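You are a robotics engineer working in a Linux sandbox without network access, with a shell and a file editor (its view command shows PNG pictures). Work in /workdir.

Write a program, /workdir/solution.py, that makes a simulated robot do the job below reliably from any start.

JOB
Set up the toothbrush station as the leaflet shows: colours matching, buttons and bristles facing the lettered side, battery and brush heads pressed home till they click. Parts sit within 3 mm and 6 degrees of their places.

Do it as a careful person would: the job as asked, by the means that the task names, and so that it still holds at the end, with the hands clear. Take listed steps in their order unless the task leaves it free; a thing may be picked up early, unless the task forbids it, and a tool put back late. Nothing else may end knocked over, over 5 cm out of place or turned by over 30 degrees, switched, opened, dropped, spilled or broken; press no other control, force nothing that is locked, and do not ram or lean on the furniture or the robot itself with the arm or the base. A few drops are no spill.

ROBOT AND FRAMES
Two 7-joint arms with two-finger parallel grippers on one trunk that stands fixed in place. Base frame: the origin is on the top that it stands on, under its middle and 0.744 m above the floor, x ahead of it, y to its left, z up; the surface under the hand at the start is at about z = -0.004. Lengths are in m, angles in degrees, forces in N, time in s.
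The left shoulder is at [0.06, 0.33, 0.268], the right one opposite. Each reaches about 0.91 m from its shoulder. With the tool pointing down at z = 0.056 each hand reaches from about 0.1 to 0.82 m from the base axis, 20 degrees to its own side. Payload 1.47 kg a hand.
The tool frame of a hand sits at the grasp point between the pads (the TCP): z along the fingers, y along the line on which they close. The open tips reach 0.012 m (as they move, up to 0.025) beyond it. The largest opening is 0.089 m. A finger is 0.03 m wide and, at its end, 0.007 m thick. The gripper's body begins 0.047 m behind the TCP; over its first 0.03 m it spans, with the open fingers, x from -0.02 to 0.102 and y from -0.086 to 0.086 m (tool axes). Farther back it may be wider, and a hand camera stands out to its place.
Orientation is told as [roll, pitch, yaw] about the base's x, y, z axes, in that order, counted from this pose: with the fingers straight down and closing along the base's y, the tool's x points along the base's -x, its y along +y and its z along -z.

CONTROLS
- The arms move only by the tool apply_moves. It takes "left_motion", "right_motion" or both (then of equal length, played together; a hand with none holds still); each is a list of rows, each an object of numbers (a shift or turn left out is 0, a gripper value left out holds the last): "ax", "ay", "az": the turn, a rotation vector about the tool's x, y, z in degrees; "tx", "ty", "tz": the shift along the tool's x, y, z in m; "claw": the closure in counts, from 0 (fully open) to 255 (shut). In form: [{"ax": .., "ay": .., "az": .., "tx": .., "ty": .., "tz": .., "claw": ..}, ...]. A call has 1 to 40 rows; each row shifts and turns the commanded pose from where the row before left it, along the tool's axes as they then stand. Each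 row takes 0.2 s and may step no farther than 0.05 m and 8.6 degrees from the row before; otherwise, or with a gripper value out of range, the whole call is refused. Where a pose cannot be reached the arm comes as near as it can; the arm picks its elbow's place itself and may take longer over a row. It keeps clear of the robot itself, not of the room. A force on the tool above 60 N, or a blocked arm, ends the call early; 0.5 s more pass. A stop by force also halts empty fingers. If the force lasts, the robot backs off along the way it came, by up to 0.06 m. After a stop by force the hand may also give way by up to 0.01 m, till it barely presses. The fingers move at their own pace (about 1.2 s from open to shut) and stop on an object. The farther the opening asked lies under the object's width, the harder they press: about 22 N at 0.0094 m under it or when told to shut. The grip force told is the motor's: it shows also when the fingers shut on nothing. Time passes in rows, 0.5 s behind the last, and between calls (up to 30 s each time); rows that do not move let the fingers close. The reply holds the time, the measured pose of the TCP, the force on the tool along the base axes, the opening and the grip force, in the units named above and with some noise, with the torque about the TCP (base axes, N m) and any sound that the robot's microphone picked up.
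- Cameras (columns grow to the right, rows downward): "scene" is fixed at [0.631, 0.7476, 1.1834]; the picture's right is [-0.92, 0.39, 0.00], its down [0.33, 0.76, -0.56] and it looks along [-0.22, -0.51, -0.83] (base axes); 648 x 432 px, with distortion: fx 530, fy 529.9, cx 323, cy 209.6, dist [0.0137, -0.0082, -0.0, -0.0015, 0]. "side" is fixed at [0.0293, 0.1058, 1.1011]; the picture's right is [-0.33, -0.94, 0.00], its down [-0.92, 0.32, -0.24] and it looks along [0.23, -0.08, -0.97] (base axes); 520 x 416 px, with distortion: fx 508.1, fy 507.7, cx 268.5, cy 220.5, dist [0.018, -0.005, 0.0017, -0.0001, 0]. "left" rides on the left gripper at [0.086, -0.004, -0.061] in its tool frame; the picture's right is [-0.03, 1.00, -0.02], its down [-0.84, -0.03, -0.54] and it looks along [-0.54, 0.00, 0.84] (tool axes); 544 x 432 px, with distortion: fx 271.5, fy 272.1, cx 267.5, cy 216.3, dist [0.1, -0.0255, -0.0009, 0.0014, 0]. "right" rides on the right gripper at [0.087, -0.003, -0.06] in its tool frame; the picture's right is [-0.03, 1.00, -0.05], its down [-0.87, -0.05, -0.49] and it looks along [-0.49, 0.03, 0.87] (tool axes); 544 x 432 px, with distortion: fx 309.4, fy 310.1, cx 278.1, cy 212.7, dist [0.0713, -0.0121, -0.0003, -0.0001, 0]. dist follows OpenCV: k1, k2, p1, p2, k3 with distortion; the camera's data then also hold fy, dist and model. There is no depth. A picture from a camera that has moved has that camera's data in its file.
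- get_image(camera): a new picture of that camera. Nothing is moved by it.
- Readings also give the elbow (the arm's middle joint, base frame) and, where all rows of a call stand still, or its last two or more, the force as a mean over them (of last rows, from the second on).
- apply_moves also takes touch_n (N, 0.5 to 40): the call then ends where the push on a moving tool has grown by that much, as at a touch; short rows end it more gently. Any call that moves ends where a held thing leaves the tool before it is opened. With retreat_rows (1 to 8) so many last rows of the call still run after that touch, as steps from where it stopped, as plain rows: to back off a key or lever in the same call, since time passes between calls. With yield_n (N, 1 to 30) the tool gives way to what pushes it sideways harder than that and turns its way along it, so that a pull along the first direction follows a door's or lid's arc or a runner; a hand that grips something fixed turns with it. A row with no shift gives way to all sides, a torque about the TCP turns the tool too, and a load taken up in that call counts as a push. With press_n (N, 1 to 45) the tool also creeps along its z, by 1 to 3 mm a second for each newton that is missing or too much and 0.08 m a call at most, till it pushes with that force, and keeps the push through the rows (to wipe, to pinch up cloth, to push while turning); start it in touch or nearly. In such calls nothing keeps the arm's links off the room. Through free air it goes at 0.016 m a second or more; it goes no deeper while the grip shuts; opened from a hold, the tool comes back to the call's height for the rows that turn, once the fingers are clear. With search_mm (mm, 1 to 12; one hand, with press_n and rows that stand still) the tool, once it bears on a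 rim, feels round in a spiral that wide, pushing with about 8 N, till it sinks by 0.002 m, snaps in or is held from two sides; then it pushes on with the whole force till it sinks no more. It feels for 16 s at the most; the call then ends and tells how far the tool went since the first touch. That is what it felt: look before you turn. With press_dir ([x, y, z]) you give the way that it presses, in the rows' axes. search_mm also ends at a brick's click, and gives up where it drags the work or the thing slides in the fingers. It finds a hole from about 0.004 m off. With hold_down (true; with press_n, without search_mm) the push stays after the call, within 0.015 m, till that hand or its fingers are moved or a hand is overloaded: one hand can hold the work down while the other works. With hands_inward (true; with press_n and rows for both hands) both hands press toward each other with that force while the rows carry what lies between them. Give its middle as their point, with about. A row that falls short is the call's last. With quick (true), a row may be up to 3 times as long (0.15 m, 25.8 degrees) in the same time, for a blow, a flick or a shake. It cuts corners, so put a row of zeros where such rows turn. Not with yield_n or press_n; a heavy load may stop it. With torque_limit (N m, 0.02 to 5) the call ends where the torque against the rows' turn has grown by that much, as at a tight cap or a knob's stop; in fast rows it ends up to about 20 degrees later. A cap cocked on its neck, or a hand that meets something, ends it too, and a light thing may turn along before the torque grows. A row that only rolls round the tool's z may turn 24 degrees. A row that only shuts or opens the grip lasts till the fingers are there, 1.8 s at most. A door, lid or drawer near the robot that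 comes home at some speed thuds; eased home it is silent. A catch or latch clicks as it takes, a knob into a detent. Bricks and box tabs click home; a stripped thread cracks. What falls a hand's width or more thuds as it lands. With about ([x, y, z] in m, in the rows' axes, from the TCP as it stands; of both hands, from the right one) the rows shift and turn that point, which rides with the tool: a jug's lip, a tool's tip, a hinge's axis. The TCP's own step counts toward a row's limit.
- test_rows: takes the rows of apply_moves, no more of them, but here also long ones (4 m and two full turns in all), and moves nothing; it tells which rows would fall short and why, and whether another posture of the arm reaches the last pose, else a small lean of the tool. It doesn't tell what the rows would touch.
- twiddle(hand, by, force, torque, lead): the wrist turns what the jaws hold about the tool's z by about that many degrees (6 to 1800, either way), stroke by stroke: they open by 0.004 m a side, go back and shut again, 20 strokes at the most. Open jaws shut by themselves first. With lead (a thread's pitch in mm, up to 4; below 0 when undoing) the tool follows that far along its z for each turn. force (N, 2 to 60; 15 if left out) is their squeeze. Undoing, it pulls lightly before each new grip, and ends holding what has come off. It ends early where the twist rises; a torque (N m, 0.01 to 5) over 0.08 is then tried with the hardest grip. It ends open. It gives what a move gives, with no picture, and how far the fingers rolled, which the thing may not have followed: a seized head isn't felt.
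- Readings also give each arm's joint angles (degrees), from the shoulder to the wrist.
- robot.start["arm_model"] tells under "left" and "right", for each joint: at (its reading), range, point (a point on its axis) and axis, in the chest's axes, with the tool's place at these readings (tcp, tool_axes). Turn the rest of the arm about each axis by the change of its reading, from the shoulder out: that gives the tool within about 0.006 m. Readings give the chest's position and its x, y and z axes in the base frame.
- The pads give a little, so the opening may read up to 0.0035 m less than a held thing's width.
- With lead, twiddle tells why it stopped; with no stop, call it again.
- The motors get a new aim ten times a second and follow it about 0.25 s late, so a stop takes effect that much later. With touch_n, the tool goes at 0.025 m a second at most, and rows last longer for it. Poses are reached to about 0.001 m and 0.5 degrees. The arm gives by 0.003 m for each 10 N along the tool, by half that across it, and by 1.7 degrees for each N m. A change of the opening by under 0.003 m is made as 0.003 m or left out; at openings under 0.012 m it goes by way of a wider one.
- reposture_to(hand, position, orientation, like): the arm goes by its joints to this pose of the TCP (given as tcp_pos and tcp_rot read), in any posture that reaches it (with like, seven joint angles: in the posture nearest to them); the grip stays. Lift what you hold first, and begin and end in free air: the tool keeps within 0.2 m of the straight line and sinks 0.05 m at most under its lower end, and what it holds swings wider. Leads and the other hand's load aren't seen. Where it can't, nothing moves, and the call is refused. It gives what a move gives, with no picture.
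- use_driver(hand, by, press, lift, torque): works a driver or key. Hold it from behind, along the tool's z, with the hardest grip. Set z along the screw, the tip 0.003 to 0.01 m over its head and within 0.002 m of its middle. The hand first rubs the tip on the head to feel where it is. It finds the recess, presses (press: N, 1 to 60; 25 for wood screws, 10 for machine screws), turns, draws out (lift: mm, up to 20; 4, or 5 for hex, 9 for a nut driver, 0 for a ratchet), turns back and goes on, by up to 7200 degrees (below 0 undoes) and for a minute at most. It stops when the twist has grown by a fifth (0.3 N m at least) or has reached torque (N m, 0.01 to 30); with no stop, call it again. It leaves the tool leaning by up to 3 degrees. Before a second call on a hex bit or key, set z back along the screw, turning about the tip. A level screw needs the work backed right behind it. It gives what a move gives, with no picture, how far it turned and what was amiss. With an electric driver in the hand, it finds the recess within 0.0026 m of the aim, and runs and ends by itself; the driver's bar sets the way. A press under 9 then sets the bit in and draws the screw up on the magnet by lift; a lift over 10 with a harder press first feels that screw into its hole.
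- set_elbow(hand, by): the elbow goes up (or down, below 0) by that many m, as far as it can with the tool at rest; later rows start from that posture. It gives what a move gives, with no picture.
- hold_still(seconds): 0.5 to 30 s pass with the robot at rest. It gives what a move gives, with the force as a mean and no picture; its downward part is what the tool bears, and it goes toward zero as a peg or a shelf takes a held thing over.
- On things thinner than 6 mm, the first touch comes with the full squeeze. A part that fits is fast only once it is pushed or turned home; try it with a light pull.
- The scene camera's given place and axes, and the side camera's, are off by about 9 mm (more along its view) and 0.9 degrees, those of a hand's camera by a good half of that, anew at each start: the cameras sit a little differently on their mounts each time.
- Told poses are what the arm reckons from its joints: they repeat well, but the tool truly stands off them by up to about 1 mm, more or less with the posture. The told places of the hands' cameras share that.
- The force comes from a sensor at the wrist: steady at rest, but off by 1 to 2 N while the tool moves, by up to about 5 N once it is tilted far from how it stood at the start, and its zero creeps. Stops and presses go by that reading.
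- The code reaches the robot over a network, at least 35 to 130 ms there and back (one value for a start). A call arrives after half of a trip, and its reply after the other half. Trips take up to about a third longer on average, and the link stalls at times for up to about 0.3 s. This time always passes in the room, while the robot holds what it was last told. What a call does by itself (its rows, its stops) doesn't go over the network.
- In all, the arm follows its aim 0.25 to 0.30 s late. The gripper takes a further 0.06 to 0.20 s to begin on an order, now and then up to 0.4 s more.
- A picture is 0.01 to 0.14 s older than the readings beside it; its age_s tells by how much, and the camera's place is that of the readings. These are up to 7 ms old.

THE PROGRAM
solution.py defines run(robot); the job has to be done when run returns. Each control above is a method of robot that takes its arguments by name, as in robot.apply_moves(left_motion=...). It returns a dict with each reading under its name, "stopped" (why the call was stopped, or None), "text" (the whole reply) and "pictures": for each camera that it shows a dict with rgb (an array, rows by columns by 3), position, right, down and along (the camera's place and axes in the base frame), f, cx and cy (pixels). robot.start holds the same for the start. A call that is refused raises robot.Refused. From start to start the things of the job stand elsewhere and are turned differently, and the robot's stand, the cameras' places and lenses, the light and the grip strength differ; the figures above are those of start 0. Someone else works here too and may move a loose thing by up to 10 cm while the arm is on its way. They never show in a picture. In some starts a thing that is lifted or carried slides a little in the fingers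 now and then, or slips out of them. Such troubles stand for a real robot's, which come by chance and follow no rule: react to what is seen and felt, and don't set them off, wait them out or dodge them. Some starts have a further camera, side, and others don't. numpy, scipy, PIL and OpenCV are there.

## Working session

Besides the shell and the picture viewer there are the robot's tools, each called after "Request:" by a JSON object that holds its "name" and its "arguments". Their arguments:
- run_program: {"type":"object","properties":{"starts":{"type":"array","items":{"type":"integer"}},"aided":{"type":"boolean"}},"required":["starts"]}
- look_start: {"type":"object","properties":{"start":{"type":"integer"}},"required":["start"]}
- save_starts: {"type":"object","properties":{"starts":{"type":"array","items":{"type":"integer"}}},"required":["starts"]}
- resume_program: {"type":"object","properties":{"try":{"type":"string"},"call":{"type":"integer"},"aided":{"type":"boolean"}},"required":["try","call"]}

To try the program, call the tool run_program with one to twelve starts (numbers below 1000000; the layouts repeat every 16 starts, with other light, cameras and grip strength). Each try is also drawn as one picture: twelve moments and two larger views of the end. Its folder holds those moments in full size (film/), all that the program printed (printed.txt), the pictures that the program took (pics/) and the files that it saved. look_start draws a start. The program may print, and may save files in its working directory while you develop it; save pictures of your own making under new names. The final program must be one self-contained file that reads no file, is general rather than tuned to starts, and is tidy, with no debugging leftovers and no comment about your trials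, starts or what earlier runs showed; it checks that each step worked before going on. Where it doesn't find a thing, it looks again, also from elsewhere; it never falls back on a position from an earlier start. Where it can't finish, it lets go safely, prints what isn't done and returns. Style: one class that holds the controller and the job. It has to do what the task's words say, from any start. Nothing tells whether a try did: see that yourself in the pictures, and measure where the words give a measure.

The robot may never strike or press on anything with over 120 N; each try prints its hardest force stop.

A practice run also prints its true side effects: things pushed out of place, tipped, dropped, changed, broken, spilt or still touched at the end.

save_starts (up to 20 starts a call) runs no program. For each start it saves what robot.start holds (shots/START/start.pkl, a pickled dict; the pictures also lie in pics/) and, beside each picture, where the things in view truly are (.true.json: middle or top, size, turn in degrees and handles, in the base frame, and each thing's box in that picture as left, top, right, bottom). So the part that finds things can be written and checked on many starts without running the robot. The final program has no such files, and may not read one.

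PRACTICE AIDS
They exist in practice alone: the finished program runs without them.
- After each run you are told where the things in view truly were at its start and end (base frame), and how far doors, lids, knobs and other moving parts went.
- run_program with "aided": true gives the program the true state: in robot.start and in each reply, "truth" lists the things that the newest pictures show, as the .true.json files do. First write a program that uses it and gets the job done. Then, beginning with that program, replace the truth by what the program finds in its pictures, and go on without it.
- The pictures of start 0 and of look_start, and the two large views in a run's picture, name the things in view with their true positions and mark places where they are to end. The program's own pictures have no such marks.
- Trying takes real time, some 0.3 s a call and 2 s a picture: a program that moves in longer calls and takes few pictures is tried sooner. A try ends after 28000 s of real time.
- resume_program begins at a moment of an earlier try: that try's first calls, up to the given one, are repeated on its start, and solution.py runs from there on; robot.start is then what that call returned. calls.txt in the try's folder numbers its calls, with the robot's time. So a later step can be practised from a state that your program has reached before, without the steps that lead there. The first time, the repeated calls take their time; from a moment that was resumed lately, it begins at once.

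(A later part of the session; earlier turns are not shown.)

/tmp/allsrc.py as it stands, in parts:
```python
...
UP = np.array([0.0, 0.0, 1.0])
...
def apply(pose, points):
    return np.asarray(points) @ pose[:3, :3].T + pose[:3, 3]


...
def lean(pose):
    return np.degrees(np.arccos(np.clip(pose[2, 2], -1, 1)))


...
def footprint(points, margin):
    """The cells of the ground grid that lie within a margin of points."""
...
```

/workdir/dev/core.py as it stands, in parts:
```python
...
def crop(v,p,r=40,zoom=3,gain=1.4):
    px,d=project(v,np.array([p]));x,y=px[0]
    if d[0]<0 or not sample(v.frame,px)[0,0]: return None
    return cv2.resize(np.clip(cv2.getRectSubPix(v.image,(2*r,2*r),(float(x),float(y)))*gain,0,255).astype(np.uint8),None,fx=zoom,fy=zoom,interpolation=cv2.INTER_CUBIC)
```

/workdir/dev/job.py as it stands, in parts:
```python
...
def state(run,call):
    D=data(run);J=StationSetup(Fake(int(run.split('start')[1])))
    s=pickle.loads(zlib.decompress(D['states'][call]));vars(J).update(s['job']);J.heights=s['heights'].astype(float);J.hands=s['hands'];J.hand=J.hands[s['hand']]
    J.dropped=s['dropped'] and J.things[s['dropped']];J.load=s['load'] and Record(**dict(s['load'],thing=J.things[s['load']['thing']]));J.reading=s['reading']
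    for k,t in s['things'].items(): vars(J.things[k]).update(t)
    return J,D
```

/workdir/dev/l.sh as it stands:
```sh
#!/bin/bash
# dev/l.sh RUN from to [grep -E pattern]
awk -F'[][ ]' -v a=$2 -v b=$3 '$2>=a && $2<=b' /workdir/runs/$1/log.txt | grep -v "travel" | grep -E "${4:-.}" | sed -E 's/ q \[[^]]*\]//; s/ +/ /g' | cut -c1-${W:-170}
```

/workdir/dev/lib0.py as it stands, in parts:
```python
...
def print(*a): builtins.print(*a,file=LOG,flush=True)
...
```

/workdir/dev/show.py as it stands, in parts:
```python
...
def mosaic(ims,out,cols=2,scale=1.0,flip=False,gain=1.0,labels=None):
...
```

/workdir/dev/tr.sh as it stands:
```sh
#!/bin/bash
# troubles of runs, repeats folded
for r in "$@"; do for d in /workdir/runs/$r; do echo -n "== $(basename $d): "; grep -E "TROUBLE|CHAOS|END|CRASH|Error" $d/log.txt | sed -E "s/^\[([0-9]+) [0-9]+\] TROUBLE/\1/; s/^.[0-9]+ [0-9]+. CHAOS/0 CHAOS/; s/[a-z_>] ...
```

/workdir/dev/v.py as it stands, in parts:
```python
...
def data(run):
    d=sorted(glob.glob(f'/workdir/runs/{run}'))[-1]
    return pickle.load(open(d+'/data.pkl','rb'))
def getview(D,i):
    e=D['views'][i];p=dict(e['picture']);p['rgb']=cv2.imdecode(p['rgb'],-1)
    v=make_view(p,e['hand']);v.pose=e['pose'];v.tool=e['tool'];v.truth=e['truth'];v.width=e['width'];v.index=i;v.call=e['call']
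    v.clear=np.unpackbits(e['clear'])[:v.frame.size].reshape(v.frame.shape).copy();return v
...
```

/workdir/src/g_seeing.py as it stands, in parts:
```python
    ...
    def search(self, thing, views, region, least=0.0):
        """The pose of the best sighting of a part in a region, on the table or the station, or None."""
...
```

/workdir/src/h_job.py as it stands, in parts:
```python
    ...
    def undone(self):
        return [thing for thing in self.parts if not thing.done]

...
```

Request:
{"name": "run_program", "arguments": {"starts": [23,24,25,26,27,28], "aided": true}}

```text
start 23: the program ran to its end; ended at 1994 s after 1038 calls; force stops 0; side effects: none; picture: runs/021_start23/film.png
truly, at the start (base frame, m): station base middle [0.279, -0.084, 0.019], turned 177.0 degrees; blue toothbrush handle middle [0.307, 0.197, 0.075], turned -102.0 degrees; blue brush collar middle [0.529, 0.019, 0.001], turned 110.0 degrees; pink toothbrush handle middle [0.276, 0.152, 0.075], turned -99.0 degrees; pink brush collar middle [0.309, 0.087, 0.001], turned 122.0 degrees; green toothbrush handle middle [0.362, 0.168, 0.075], turned -107.0 degrees; green brush collar middle [0.361, 0.337, 0.001], turned 80.0 degrees; floss box middle [0.304, -0.513, 0.019], turned -136.0 degrees; sand timer middle [0.495, -0.054, 0.035], turned -69.0 degrees; rinse cup middle [0.493, -0.345, 0.033], turned 38.0 degrees; brush head middle [0.352, -0.323, 0.046], turned -114.0 degrees; brush head middle [0.322, -0.363, 0.046], turned -87.0 degrees; brush head middle [0.325, -0.405, 0.046], turned -88.0 degrees; battery pack middle [0.165, -0.454, 0.007], turned 133.0 degrees; laundry detergent middle [0.663, -0.473, 0.138], turned -53.0 degrees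; leaflet middle [0.665, -0.149, 0.131], turned -95.0 degrees
truly, at the end (base frame, m): station base middle [0.279, -0.084, 0.019], turned 177.0 degrees; blue toothbrush handle middle [0.385, -0.066, 0.096], turned 177.0 degrees; blue brush collar middle [0.385, -0.067, 0.151], turned 89.0 degrees; pink toothbrush handle middle [0.328, -0.062, 0.096], turned 178.0 degrees; pink brush collar middle [0.328, -0.063, 0.151], turned 103.0 degrees; green toothbrush handle middle [0.271, -0.059, 0.096], turned 178.0 degrees; green brush collar middle [0.27, -0.059, 0.151], turned 76.0 degrees; floss box middle [0.234, -0.123, 0.04], turned 177.0 degrees; sand timer middle [0.167, -0.118, 0.056], turned -103.0 degrees; rinse cup middle [0.194, -0.057, 0.054], turned 110.0 degrees; brush head middle [0.363, -0.221, 0.036], turned -68.0 degrees; brush head middle [0.322, -0.363, 0.046], turned -87.0 degrees; brush head middle [0.325, -0.405, 0.046], turned -88.0 degrees; battery pack middle [0.353, -0.13, 0.035], turned -4.0 degrees; parts bin middle [0.34, -0.651, 0.061], turned -93.0 degrees; parts bin middle [0.454, 0.458, 0.061], turned -94.0 degrees
Not done: blue handle's head, pink handle's head, green handle's head (None)

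start 24: the program ran to its end; ended at 2029 s after 1311 calls; force stops 0; side effects: none; picture: runs/021_start24/film.png
truly, at the start (base frame, m): station base middle [0.195, 0.073, 0.022], turned 85.0 degrees; blue toothbrush handle middle [0.541, 0.309, 0.078], turned -93.0 degrees; blue brush collar middle [0.443, 0.306, 0.003], turned -16.0 degrees; pink toothbrush handle middle [0.355, 0.089, 0.078], turned -59.0 degrees; pink brush collar middle [0.455, 0.08, 0.003], turned 63.0 degrees; green toothbrush handle middle [0.508, 0.229, 0.078], turned -86.0 degrees; green brush collar middle [0.41, 0.311, 0.003], turned -53.0 degrees; floss box middle [0.368, -0.037, 0.022], turned 80.0 degrees; sand timer middle [0.19, -0.361, 0.038], turned 107.0 degrees; rinse cup middle [0.451, -0.322, 0.036], turned -141.0 degrees; brush head middle [0.334, -0.234, 0.049], turned -96.0 degrees; brush head middle [0.333, -0.283, 0.049], turned -104.0 degrees; brush head middle [0.341, -0.318, 0.049], turned -80.0 degrees; battery pack middle [0.393, -0.371, 0.01], turned -45.0 degrees; lid middle [0.676, -0.394, 0.266], turned -134.0 degrees; laundry detergent middle [0.676, -0.394, 0.141], turned -134.0 degrees
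truly, at the end (base frame, m): station base middle [0.196, 0.071, 0.022], turned 85.0 degrees; blue toothbrush handle middle [0.212, -0.037, 0.1], turned 85.0 degrees; blue brush collar middle [0.212, -0.037, 0.156], turned -81.0 degrees; pink toothbrush handle middle [0.217, 0.021, 0.1], turned 85.0 degrees; pink brush collar middle [0.217, 0.021, 0.156], turned 32.0 degrees; green toothbrush handle middle [0.222, 0.079, 0.1], turned 84.0 degrees; green brush collar middle [0.222, 0.079, 0.156], turned -103.0 degrees; floss box middle [0.157, 0.118, 0.043], turned 85.0 degrees; sand timer middle [0.165, 0.187, 0.06], turned 84.0 degrees; rinse cup middle [0.226, 0.157, 0.057], turned -76.0 degrees; brush head middle [0.219, 0.021, 0.2], turned 85.0 degrees; brush head middle [0.224, 0.079, 0.2], turned 87.0 degrees; brush head middle [0.214, -0.037, 0.2], turned 87.0 degrees; battery pack middle [0.147, -0.003, 0.037], turned 86.0 degrees; parts bin middle [0.353, -0.498, 0.061], turned -113.0 degrees; parts bin middle [0.455, 0.557, 0.061], turned -91.0 degrees

start 25: the program ran to its end; ended at 2909 s after 1635 calls; force stops 0; side effects: none; picture: runs/021_start25/film.png
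truly, at the start (base frame, m): station base middle [0.299, -0.064, 0.013], turned -1.0 degrees; blue toothbrush handle middle [0.373, 0.254, 0.067], turned -55.0 degrees; blue brush collar middle [0.487, 0.028, -0.005], turned 136.0 degrees; pink toothbrush handle middle [0.331, 0.181, 0.067], turned -115.0 degrees; pink brush collar middle [0.359, 0.354, -0.005], turned 28.0 degrees; green toothbrush handle middle [0.241, 0.209, 0.067], turned -116.0 degrees; green brush collar middle [0.312, 0.394, -0.005], turned 148.0 degrees; floss box middle [0.508, -0.315, 0.013], turned -60.0 degrees; sand timer middle [0.33, 0.115, 0.028], turned 95.0 degrees; rinse cup middle [0.385, -0.297, 0.026], turned -16.0 degrees; brush head middle [0.303, -0.243, 0.039], turned -107.0 degrees; brush head middle [0.295, -0.29, 0.039], turned -85.0 degrees; brush head middle [0.29, -0.347, 0.039], turned -91.0 degrees; battery pack middle [0.347, -0.452, 0.001], turned 122.0 degrees; lid middle [0.61, -0.439, 0.258], turned -70.0 degrees; lid middle [0.693, 0.274, 0.104], turned -108.0 degrees
truly, at the end (base frame, m): station base middle [0.298, -0.064, 0.013], turned -1.0 degrees; blue toothbrush handle middle [0.196, -0.085, 0.087], turned -1.0 degrees; blue brush collar middle [0.196, -0.085, 0.141], turned 105.0 degrees; pink toothbrush handle middle [0.251, -0.087, 0.087], turned -1.0 degrees; pink brush collar middle [0.251, -0.087, 0.141], turned -54.0 degrees; green toothbrush handle middle [0.307, -0.087, 0.087], turned -1.0 degrees; green brush collar middle [0.307, -0.087, 0.141], turned 129.0 degrees; floss box middle [0.341, -0.024, 0.033], turned -1.0 degrees; sand timer middle [0.406, -0.026, 0.049], turned 94.0 degrees; rinse cup middle [0.382, -0.085, 0.047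], turned 13.0 degrees; brush head middle [0.251, -0.089, 0.182], turned 0.0 degrees; brush head middle [0.196, -0.087, 0.183], turned -1.0 degrees; brush head middle [0.307, -0.089, 0.182], turned 3.0 degrees; battery pack middle [0.224, -0.022, 0.027], turned 179.0 degrees; parts bin middle [0.307, -0.587, 0.058], turned -97.0 degrees; lid middle [0.61, -0.439, 0.258], turned -70.0 degrees

start 26: the program crashed; ended at 2063 s after 1221 calls; force stops 0; side effects: none; picture: runs/021_start26/film.png
truly, at the start (base frame, m): station base middle [0.329, 0.063, 0.02], turned -90.0 degrees; blue toothbrush handle middle [0.452, 0.402, 0.078], turned -126.0 degrees; blue brush collar middle [0.228, 0.288, 0.001], turned 71.0 degrees; pink toothbrush handle middle [0.275, 0.257, 0.078], turned -75.0 degrees; green toothbrush handle middle [0.359, 0.339, 0.078], turned -119.0 degrees; green brush collar middle [0.469, 0.084, 0.001], turned -63.0 degrees; floss box middle [0.151, -0.092, 0.02], turned 143.0 degrees; sand timer middle [0.477, -0.254, 0.037], turned 34.0 degrees; rinse cup middle [0.537, -0.268, 0.035], turned 108.0 degrees; brush head middle [0.358, -0.174, 0.048], turned -81.0 degrees; brush head middle [0.344, -0.207, 0.048], turned -105.0 degrees; brush head middle [0.352, -0.251, 0.048], turned -76.0 degrees; battery pack middle [0.152, 0.004, 0.008], turned -33.0 degrees; lid middle [0.665, -0.318, 0.264], turned -46.0 degrees; leaflet middle [0.61, 0.067, 0.129], turned -90.0 degrees; laundry detergent middle [0.665, -0.318, 0.139], turned -46.0 degrees
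truly, at the end (base frame, m): station base middle [0.329, 0.063, 0.02], turned -90.0 degrees; blue toothbrush handle middle [0.304, 0.173, 0.1], turned -89.0 degrees; blue brush collar middle [0.304, 0.174, 0.158], turned 57.0 degrees; pink toothbrush handle middle [0.304, 0.113, 0.1], turned -90.0 degrees; pink brush collar middle [0.303, 0.113, 0.158], turned -151.0 degrees; green toothbrush handle middle [0.305, 0.053, 0.1], turned -89.0 degrees; green brush collar middle [0.305, 0.053, 0.158], turned -89.0 degrees; floss box middle [0.373, 0.019, 0.042], turned 90.0 degrees; sand timer middle [0.372, -0.051, 0.059], turned 65.0 degrees; rinse cup middle [0.308, -0.026, 0.057], turned 108.0 degrees; brush head middle [0.358, -0.174, 0.048], turned -81.0 degrees; brush head middle [0.284, 0.076, 0.027], turned -65.0 degrees; brush head middle [0.301, 0.173, 0.203], turned -91.0 degrees; battery pack middle [0.373, 0.143, 0.036], turned 90.0 degrees; leaflet middle [0.61, 0.067, 0.129], turned -90.0 degrees; parts bin middle [0.386, -0.485, 0.059], turned -83.0 degrees
Traceback (most recent call last):
  File "solution.py", line 2138, in run
    try: job.run()
         ~~~~~~~^^
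  File "solution.py", line 2050, in run
    self.attempt(self.step)
    ~~~~~~~~~~~~^^^^^^^^^^^
  File "solution.py", line 2041, in attempt
    action()
    ~~~~~~^^
  File "solution.py", line 2033, in step
    self.recover(self.dropped)
    ~~~~~~~~~~~~^^^^^^^^^^^^^^
  File "solution.py", line 2001, in recover
    self.make_room(thing)
    ~~~~~~~~~~~~~~^^^^^^^
  File "solution.py", line 1809, in make_room
    self.set_aside(other)
    ~~~~~~~~~~~~~~^^^^^^^
  File "solution.py", line 1799, in set_aside
    thing.missed += [self.cloud(thing).mean(0)] * thing.cramped
                    ~~~~~~~~~~~~~~~~~~~~~~~~~~~~^~~~~~~~~~~~~~~
TypeError: can't multiply sequence by non-int of type 'numpy.bool'

start 27: the program ran to its end; ended at 1566 s after 992 calls; force stops 0; side effects: none; picture: runs/021_start27/film.png
truly, at the start (base frame, m): station base middle [0.319, -0.094, 0.021], turned -162.0 degrees; blue toothbrush handle middle [0.447, 0.147, 0.076], turned -92.0 degrees; blue brush collar middle [0.276, 0.104, 0.003], turned 77.0 degrees; pink toothbrush handle middle [0.443, 0.197, 0.076], turned -95.0 degrees; pink brush collar middle [0.161, 0.037, 0.003], turned 92.0 degrees; green toothbrush handle middle [0.393, 0.196, 0.076], turned -56.0 degrees; green brush collar middle [0.311, 0.236, 0.003], turned 14.0 degrees; floss box middle [0.2, -0.277, 0.021], turned -82.0 degrees; sand timer middle [0.107, -0.258, 0.037], turned 71.0 degrees; rinse cup middle [0.425, -0.451, 0.035], turned -68.0 degrees; brush head middle [0.344, -0.319, 0.048], turned -107.0 degrees; brush head middle [0.324, -0.341, 0.048], turned -95.0 degrees; brush head middle [0.347, -0.417, 0.048], turned -100.0 degrees; battery pack middle [0.261, -0.48, 0.01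], turned 64.0 degrees; lid middle [0.639, -0.43, 0.266], turned -125.0 degrees; laundry detergent middle [0.639, -0.43, 0.141], turned -125.0 degrees
truly, at the end (base frame, m): station base middle [0.32, -0.093, 0.021], turned -162.0 degrees; blue toothbrush handle middle [0.411, -0.038, 0.097], turned -160.0 degrees; blue brush collar middle [0.411, -0.037, 0.152], turned 85.0 degrees; pink toothbrush handle middle [0.357, -0.055, 0.097], turned -162.0 degrees; pink brush collar middle [0.357, -0.055, 0.152], turned 110.0 degrees; green toothbrush handle middle [0.304, -0.074, 0.097], turned -164.0 degrees; green brush collar middle [0.304, -0.074, 0.152], turned -27.0 degrees; floss box middle [0.293, -0.145, 0.042], turned -162.0 degrees; sand timer middle [0.229, -0.165, 0.058], turned 43.0 degrees; rinse cup middle [0.233, -0.099, 0.056], turned 11.0 degrees; brush head middle [0.357, -0.053, 0.194], turned -162.0 degrees; brush head middle [0.41, -0.036, 0.194], turned -164.0 degrees; brush head middle [0.303, -0.072, 0.194], turned -165.0 degrees; battery pack middle [0.405, -0.108, 0.037], turned 18.0 degrees; parts bin middle [0.334, 0.465, 0.057], turned -93.0 degrees; lid middle [0.639, -0.43, 0.266], turned -125.0 degrees

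start 28: the program ran to its end; ended at 2729 s after 1498 calls; force stops 1, the hardest at 60 N; side effects: none; picture: runs/021_start28/film.png
truly, at the start (base frame, m): station base middle [0.198, -0.037, 0.022], turned 73.0 degrees; blue toothbrush handle middle [0.272, 0.167, 0.08], turned -82.0 degrees; blue brush collar middle [0.427, 0.175, 0.003], turned 92.0 degrees; pink toothbrush handle middle [0.349, 0.083, 0.08], turned -88.0 degrees; pink brush collar middle [0.355, 0.221, 0.003], turned 83.0 degrees; green toothbrush handle middle [0.277, 0.247, 0.08], turned -110.0 degrees; green brush collar middle [0.114, 0.172, 0.003], turned -53.0 degrees; floss box middle [0.49, -0.131, 0.022], turned 163.0 degrees; sand timer middle [0.31, -0.119, 0.039], turned 40.0 degrees; rinse cup middle [0.475, -0.364, 0.036], turned 149.0 degrees; brush head middle [0.356, -0.325, 0.049], turned -85.0 degrees; brush head middle [0.358, -0.355, 0.049], turned -78.0 degrees; brush head middle [0.347, -0.407, 0.049], turned -79.0 degrees; battery pack middle [0.453, -0.081, 0.01], turned 32.0 degrees; leaflet middle [0.647, -0.073, 0.135], turned -85.0 degrees; lid middle [0.694, -0.406, 0.265], turned -107.0 degrees
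truly, at the end (base frame, m): station base middle [0.198, -0.04, 0.022], turned 72.0 degrees; blue toothbrush handle middle [0.188, -0.152, 0.102], turned 71.0 degrees; blue brush collar middle [0.188, -0.153, 0.159], turned 44.0 degrees; pink toothbrush handle middle [0.206, -0.095, 0.102], turned 73.0 degrees; pink brush collar middle [0.206, -0.095, 0.159], turned 36.0 degrees; green toothbrush handle middle [0.225, -0.038, 0.102], turned 72.0 degrees; green brush collar middle [0.225, -0.038, 0.159], turned -24.0 degrees; floss box middle [0.17, 0.017, 0.044], turned 72.0 degrees; sand timer middle [0.194, 0.082, 0.061], turned 66.0 degrees; rinse cup middle [0.246, 0.038, 0.058], turned -135.0 degrees; brush head middle [0.208, -0.096, 0.205], turned 72.0 degrees; brush head middle [0.19, -0.153, 0.205], turned 72.0 degrees; brush head middle [0.358, -0.16, 0.039], turned 106.0 degrees; battery pack middle [0.131, -0.102, 0.038], turned -108.0 degrees; parts bin middle [0.363, 0.459, 0.058], turned -89.0 degrees; parts bin middle [0.408, -0.652, 0.058], turned -89.0 degrees
Not done: green handle's head (the hand was stopped on its way)
```

```bash
cd /workdir; dev/tr.sh '021_*' | sed -E 's/attempt>step>//g; s/make_room>set_aside/MR/g' | cut -c1-900; F='s/ (green|blue|pink) handle.s head//; s/attempt>step>//; s/\{.stopped.*//'; W=150 dev/l.sh 021_start23 900 1040 "PLAN|TROUB|search|gripped|truth brush" | sed -E "$F" | tail -14; echo; W=150 dev/l.sh 021_start28 1380 1500 "PLAN|TROUB|search|gripped|truth brush" | sed -E "$F" | tail -14
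```

```text
== 021_start23:  | 0 CHAOS blue-head 8 13 | 575 blue-head slipped  | 681 fingers met something beside blue-head MR>take>seize(x2) | 770 fingers did not close on blue-head MR>take>seize | 774 STOP L>look_at>travel>go(x4) | 952 fingers met something beside blue-head MR>take>seize(x2) | [1038 1994] END real 2448 cpu 760 
== 021_start24:  | 199 battery slid in fingers  | 200 battery slipped  | 0 CHAOS blue-head 21 26 | 634 blue-head slipped  | 799 fingers did not close on blue-head MR>take>seize | 0 CHAOS pink-head 25 28 | 891 pink-head slipped  | 0 CHAOS green-head 25 27 | 1102 green-head slipped  | [1311 2029] END real 2323 cpu 625 
== 021_start25:  | 162 battery moved MR>take>seize | 0 CHAOS blue-head 10 15 | 638 blue-head slipped  | 0 CHAOS pink-head 16 18 | 840 pink-head slipped  | 1062 fingers met something beside pink-head MR>take>seize | 0 CHAOS green-head 12 17 | 1339 green-head slipped  | 1446 fingers did not close on green-head MR>take>seize | [1635 2909] END real 3351 cpu 1099 
== 021_start26:  | 0 CHAOS blue-head 13 17 | 609 blue-head slipped  | 0 CHAOS pink-head 12 14 | 1065 pink-head slipped  | 1156 fingers did not close on pink-head recover>MR>take>seize | 1202 fingers met something beside pink-head recover>MR>take>seize | [1221 2063] CRASH Traceback (most recent call last): | TypeError: can't multiply sequence by non-int of type 'numpy.bool' | [1221 2063] END real 2427 cpu 706 
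== 021_start27:  | 253 arm does not reach its goal take>seize>travel | 271 fingers met something beside timer take>seize | 0 CHAOS pink-head 8 13 | 676 pink-head slipped  | [992 1566] END real 1719 cpu 409 
== 021_start28:  | 0 CHAOS pink-head 23 25 | 703 pink-head slipped  | 871 fingers met something beside pink-head MR>take>seize | 961 fingers did not close on pink-head MR>take>seize | 1021 pink-head slid in fingers  | 1022 pink-head slipped  | 0 CHAOS green-head 22 25 | 1171 green-head slipped  | 1421 STOP L>look_at>travel(x16) | [1498 2729] END real 3491 cpu 1328 
[952 1774] TROUBLE the fingers met something beside the move_on>make_room>set_aside>take>seize
[963 1786] search [158, 159] 1.52 [ 0.4193 -0.3283 0.0027] yaw 36.8 lean 92.4
[965 1786] PLAN cost 7.0 pitch -30 spin 90 open 0.031 [ 0.3599 -0.2221 -0.0034] yaw 164.1 lean 0.0
[970 1824] TROUBLE the fingers met something beside the move_on>make_room>set_aside>take>seize
[981 1835] search [161, 162] 1.4 [ 0.4201 -0.3285 0.003 ] yaw 33.1 lean 90.0
[983 1835] PLAN cost 8.3 pitch 42 spin -129 open 0.028 [ 0.2222 -0.2594 -0.0034] yaw -66.9 lean 0.0
[989 1873] gripped 0.0103 0.0104
[994 1887] truth brush head [0.223, -0.259, 0.08] 112.0 4
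[1003 1902] truth brush head [0.272, -0.244, 0.003] 109.0 91
[1009 1912] search [165, 166] 1.42 [ 0.238 -0.2617 0.0029] yaw 115.9 lean 89.4
[1017 1925] search [167, 168] 1.5 [ 0.2377 -0.2617 0.003 ] yaw 96.8 lean 90.0
[1019 1925] PLAN cost 5.5 pitch -30 spin -90 open 0.033 [ 0.3621 -0.2187 -0.0034] yaw -56.4 lean 0.0
[1025 1966] gripped 0.0153 0.0089
[1030 1979] truth brush head [0.36, -0.219, 0.08] -68.0 1

[1380 2557] search [238, 239] 0.85 None
[1388 2574] search [240, 241] 0.85 None
[1418 2616] search [242, 243, 244, 245, 246, 247, 248, 249] 1.15 [0.0473 0.5678 0.0158] yaw -88.4 lean 90.0
[1432 2649] search [250, 251] 1.02 [0.1513 0.5784 0.0058] yaw -4.3 lean 90.0
```

```bash
cd /workdir && F='s/ (green|blue|pink) handle.s head//; s/attempt>step>//; s/\{.stopped.*//; s/ [0-9]+\]/]/'; W=150 dev/l.sh 021_start23 575 950 "PLAN|TROUB|gripped|truth brush" | sed -E "$F" | cut -c1-110; echo; W=170 dev/l.sh 021_start28 1171 1445 "PLAN|TROUB|search|gripped|truth brush|stopped" | sed -E "$F" | cut -c1-130 | head -32
```

```text
[582] truth brush head [0.479, -0.132, 0.004] -20.0 94
[674] PLAN cost 5.3 pitch -30 spin 90 open 0.029 [ 0.3601 -0.2221 -0.0034] yaw -168.0 lean 0.0
[681] TROUBLE the fingers met something beside the move_on>make_room>set_aside>take>seize
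[694] PLAN cost 6.5 pitch 42 spin -90 open 0.029 [ 0.2219 -0.26 -0.0034] yaw -87.6 lean 0.0
[699] TROUBLE the fingers met something beside the move_on>make_room>set_aside>take>seize
[712] PLAN cost 8.9 pitch 53 spin -90 open 0.031 [ 0.2221 -0.2599 -0.0034] yaw -79.6 lean 0.0
[719] gripped 0.0129 0.0129
[724] truth brush head [0.225, -0.26, 0.081] 100.0 1
[735] truth brush head [0.226, -0.259, 0.036] 100.0 0
[765] PLAN cost 19.9 pitch 53 spin 0 open 0.089 [ 0.4217 -0.2927 0.0052] yaw 82.0 lean 90.0
[768] truth brush head [0.154, -0.227, 0.003] -84.0 91
[770] gripped 0.0776 0.0
[770] TROUBLE the fingers did not close on the move_on>make_room>set_aside>take>seize
[811] PLAN cost 6.0 pitch -30 spin -90 open 0.031 [ 0.4528 -0.3181 0.003 ] yaw 52.1 lean 90.0
[817] gripped 0.013 0.0129
[822] truth brush head [0.461, -0.277, 0.047] 176.0 91
[831] truth brush head [0.461, -0.281, 0.003] 176.0 91
[837] PLAN cost 4.1 pitch -30 spin 80 open 0.028 [ 0.3611 -0.2221 -0.0034] yaw -149.1 lean 0.0
[844] gripped 0.0103 0.0092
[849] truth brush head [0.363, -0.221, 0.08] 131.0 1
[849] truth brush head [0.322, -0.363, 0.046] -87.0 0
[849] truth brush head [0.325, -0.405, 0.046] -88.0 0
[858] truth brush head [0.35, -0.204, 0.003] -63.0 91
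[864] PLAN cost 1.0 pitch 0 spin -90 open 0.034 [ 0.441 -0.2941 0.0052] yaw 152.8 lean 90.0
[870] gripped 0.0157 0.0115
[875] truth brush head [0.46, -0.26, 0.05] 157.0 91
[886] truth brush head [0.461, -0.26, 0.003] 158.0 91
[892] PLAN cost 4.7 pitch -30 spin 90 open 0.034 [ 0.3591 -0.2222 -0.0034] yaw 153.4 lean 0.0
[898] gripped 0.0157 0.0096
[903] truth brush head [0.361, -0.221, 0.08] 133.0 1
[912] truth brush head [0.36, -0.226, 0.004] 113.0 94
[920] PLAN cost 0.8 pitch 0 spin -58 open 0.028 [ 0.4193 -0.3278 0.0069] yaw 33.2 lean 90.0
[927] gripped 0.0103 0.0115
[932] truth brush head [0.441, -0.361, 0.053] -147.0 94
[941] truth brush head [0.441, -0.361, 0.004] -147.0 94
[941] truth brush head [0.322, -0.363, 0.046] -87.0 0
[941] truth brush head [0.325, -0.405, 0.046] -88.0 0
[947] PLAN cost 6.1 pitch -30 spin 90 open 0.029 [ 0.3611 -0.2221 -0.0034] yaw -149.3 lean 0.0

[1171] . apply r 31 [0.225, -0.0376, 0.3534] [0.0, 0.0, 162.0] F [-0.1, -0.5, 1.1] w 0.0 
[1180] truth brush head [0.255, -0.061, 0.061] 52.0 2
[1208] search [197, 198, 199, 200] 0.85 None
[1224] search [201, 202, 203, 204] 0.86 [ 0.2513 -0.0596 0.0212] yaw 65.4 lean 0.0
[1240] search [205, 206, 207, 208] 0.85 None
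[1256] search [209, 210, 211, 212] 0.87 [ 0.253 -0.0604 0.0212] yaw 54.3 lean 0.0
[1274] search [213, 214, 215, 216] 0.87 [ 0.2537 -0.0578 0.0212] yaw 28.4 lean 0.0
[1276] PLAN cost 5.0 pitch -36 spin 0 open 0.029 [ 0.3577 -0.1603 -0.0009] yaw 108.4 lean 0.0
[1282] gripped 0.0108 0.0111
[1287] truth brush head [0.357, -0.161, 0.084] 106.0 0
[1289] . apply r 12 {'touch_n': 2.5} [0.3718, -0.1556, 0.0766] [0.1, -36.2, -161.8] F [0.3, -0.8, 2.6] w 0.0111 
[1298] truth brush head [0.358, -0.16, 0.039] 106.0 0
[1302] search [219, 220] 0.93 [ 0.357 -0.1611 -0.0009] yaw 107.1 lean 0.0
[1372] search [236, 237] 0.85 None
[1380] search [238, 239] 0.85 None
[1388] search [240, 241] 0.85 None
[1418] search [242, 243, 244, 245, 246, 247, 248, 249] 1.15 [0.0473 0.5678 0.0158] yaw -88.4 lean 90.0
[1421] . apply l 22 [-0.0033, 0.5859, 0.229] [0.5, -3.2, -80.2] F [0.2, 0.3, -0.3] w 0.0884 
[1432] search [250, 251] 1.02 [0.1513 0.5784 0.0058] yaw -4.3 lean 90.0
[1435] . apply l 7 {'touch_n': 12} [0.0543, 0.6016, 0.1234] [-0.1, -6.2, -127.1] F [-0.5, -3.7, 0.5] w 0.0884 
[1439] . apply l 6 {'touch_n': 12} [0.0554, 0.6011, 0.1798] [-0.7, -6.7, -127.2] F [0.1, -0.1, -0.2] w 0.0884 
[1443] . apply l 7 {'touch_n': 12} [0.0575, 0.6026, 0.2381] [-0.8, -6.1, -127.2] F [-0.3, -1.2, -0.4] w 0.0884 
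```

```bash
cd /workdir/dev && grep -E "search blue handle's head" ../runs/021_start23/log.txt | awk -F'[][ ]' '$2>730 && $2<770' | cut -c1-130; cat > t62.py <<'E'
from job import *
S0=core.sightings;L=[]
def S(*a):
    for f in S0(*a): L.append(f);yield f
core.sightings=S;core.note=lambda *a:None
ims=[];lab=[]
for run,c,sets in (('021_start28',(0.358,-0.16,0.039),([219,220],[236,237],[238,239],list(range(242,250)))),('021_start28',(0.255,-0.061,0.061),([197,198,199,200],[205,206,207,208])),('021_start23',(0.226,-0.259,0.036),([125,126],[127,128],[129,130]))):
    D=data(run);c=np.array(c)
    for ids in sets:
        J,D=state(run,max(k for k in D['states'] if k<=D['views'][ids[0]]['call']));t=J.dropped or [t for t in J.undone() if 'head' in t.name][0];t.pose=None;t.fell=True;t.missed=[];L.clear()
        V=[getview(D,i) for i in ids];p=J.search(t,V,footprint(c[None],.15) if len(ids)<5 else True)
        e=lambda p:np.linalg.norm(apply(p,UP*.04*J.scale)-c)*1e3
        d=lambda f:f"q{f.quality:.2f}+{f.vote:.2f}({e(f.pose):.0f}{'LS'[int(lean(f.pose)<45)]})"
        m=lambda f:f.quality+f.vote
        print(run[-2:],ids[0],V[0].call,'T',*[d(f) for f in sorted(L,key=m)[::-1] if e(f.pose)<8][:1],'F',*[d(f) for f in sorted(L,key=m)[::-1] if e(f.pose)>8][:3],flush=True)
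        if len(ids)==2:
            for v in V:
                if (im:=crop(v,c,r=80,zoom=1.5)) is not None: ims.append(im);lab.append(v.index)
mosaic(ims,'/workdir/viz/v.png',cols=6,labels=lab)
E
python t62.py
```

```text
[739 1271] search blue handle's head [126, 127] 1.3 [ 0.224  -0.2596 -0.0034] yaw 99.8 lean 0.0
[749 1284] search blue handle's head [128, 129] 1.08 [ 0.146  -0.2758  0.0125] yaw -0.7 lean 90.0
[757 1301] search blue handle's head [130, 131] 0.89 [ 0.1447 -0.2991  0.0125] yaw 2.0 lean 90.0
28 219 1298 T q0.48+0.30(1S) F q0.35+0.21(46L) q0.38+0.15(10S) q0.26+0.18(39L)
28 236 1368 T q0.51+0.30(2S) F q0.49+0.14(180L) q0.34+0.27(46L) q0.31+0.22(35L)
28 238 1376 T q0.49+0.30(2S) F q0.33+0.23(124S) q0.39+0.16(10S) q0.32+0.22(117S)
28 242 1391 T q0.66+0.33(3S) F q0.80+0.39(807L) q0.78+0.32(805L) q0.40+0.51(929L)
28 197 1196 T q0.49+0.34(3S) F q0.45+0.32(75L) q0.36+0.22(160L) q0.27+0.29(11L)
28 205 1228 T q0.53+0.28(2S) F q0.49+0.32(73L) q0.40+0.38(32L) q0.39+0.35(40L)
23 125 724 T q0.35+0.16(3S) F q0.72+0.20(10S) q0.38+0.27(87L) q0.30+0.16(128S)
23 127 739 T q0.80+0.35(2S) F q0.49+0.21(9S) q0.47+0.20(123L) q0.32+0.33(115S)
23 129 749 T q0.47+0.34(2S) F q0.57+0.60(93L) q0.61+0.29(152S) q0.35+0.32(12S)
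```

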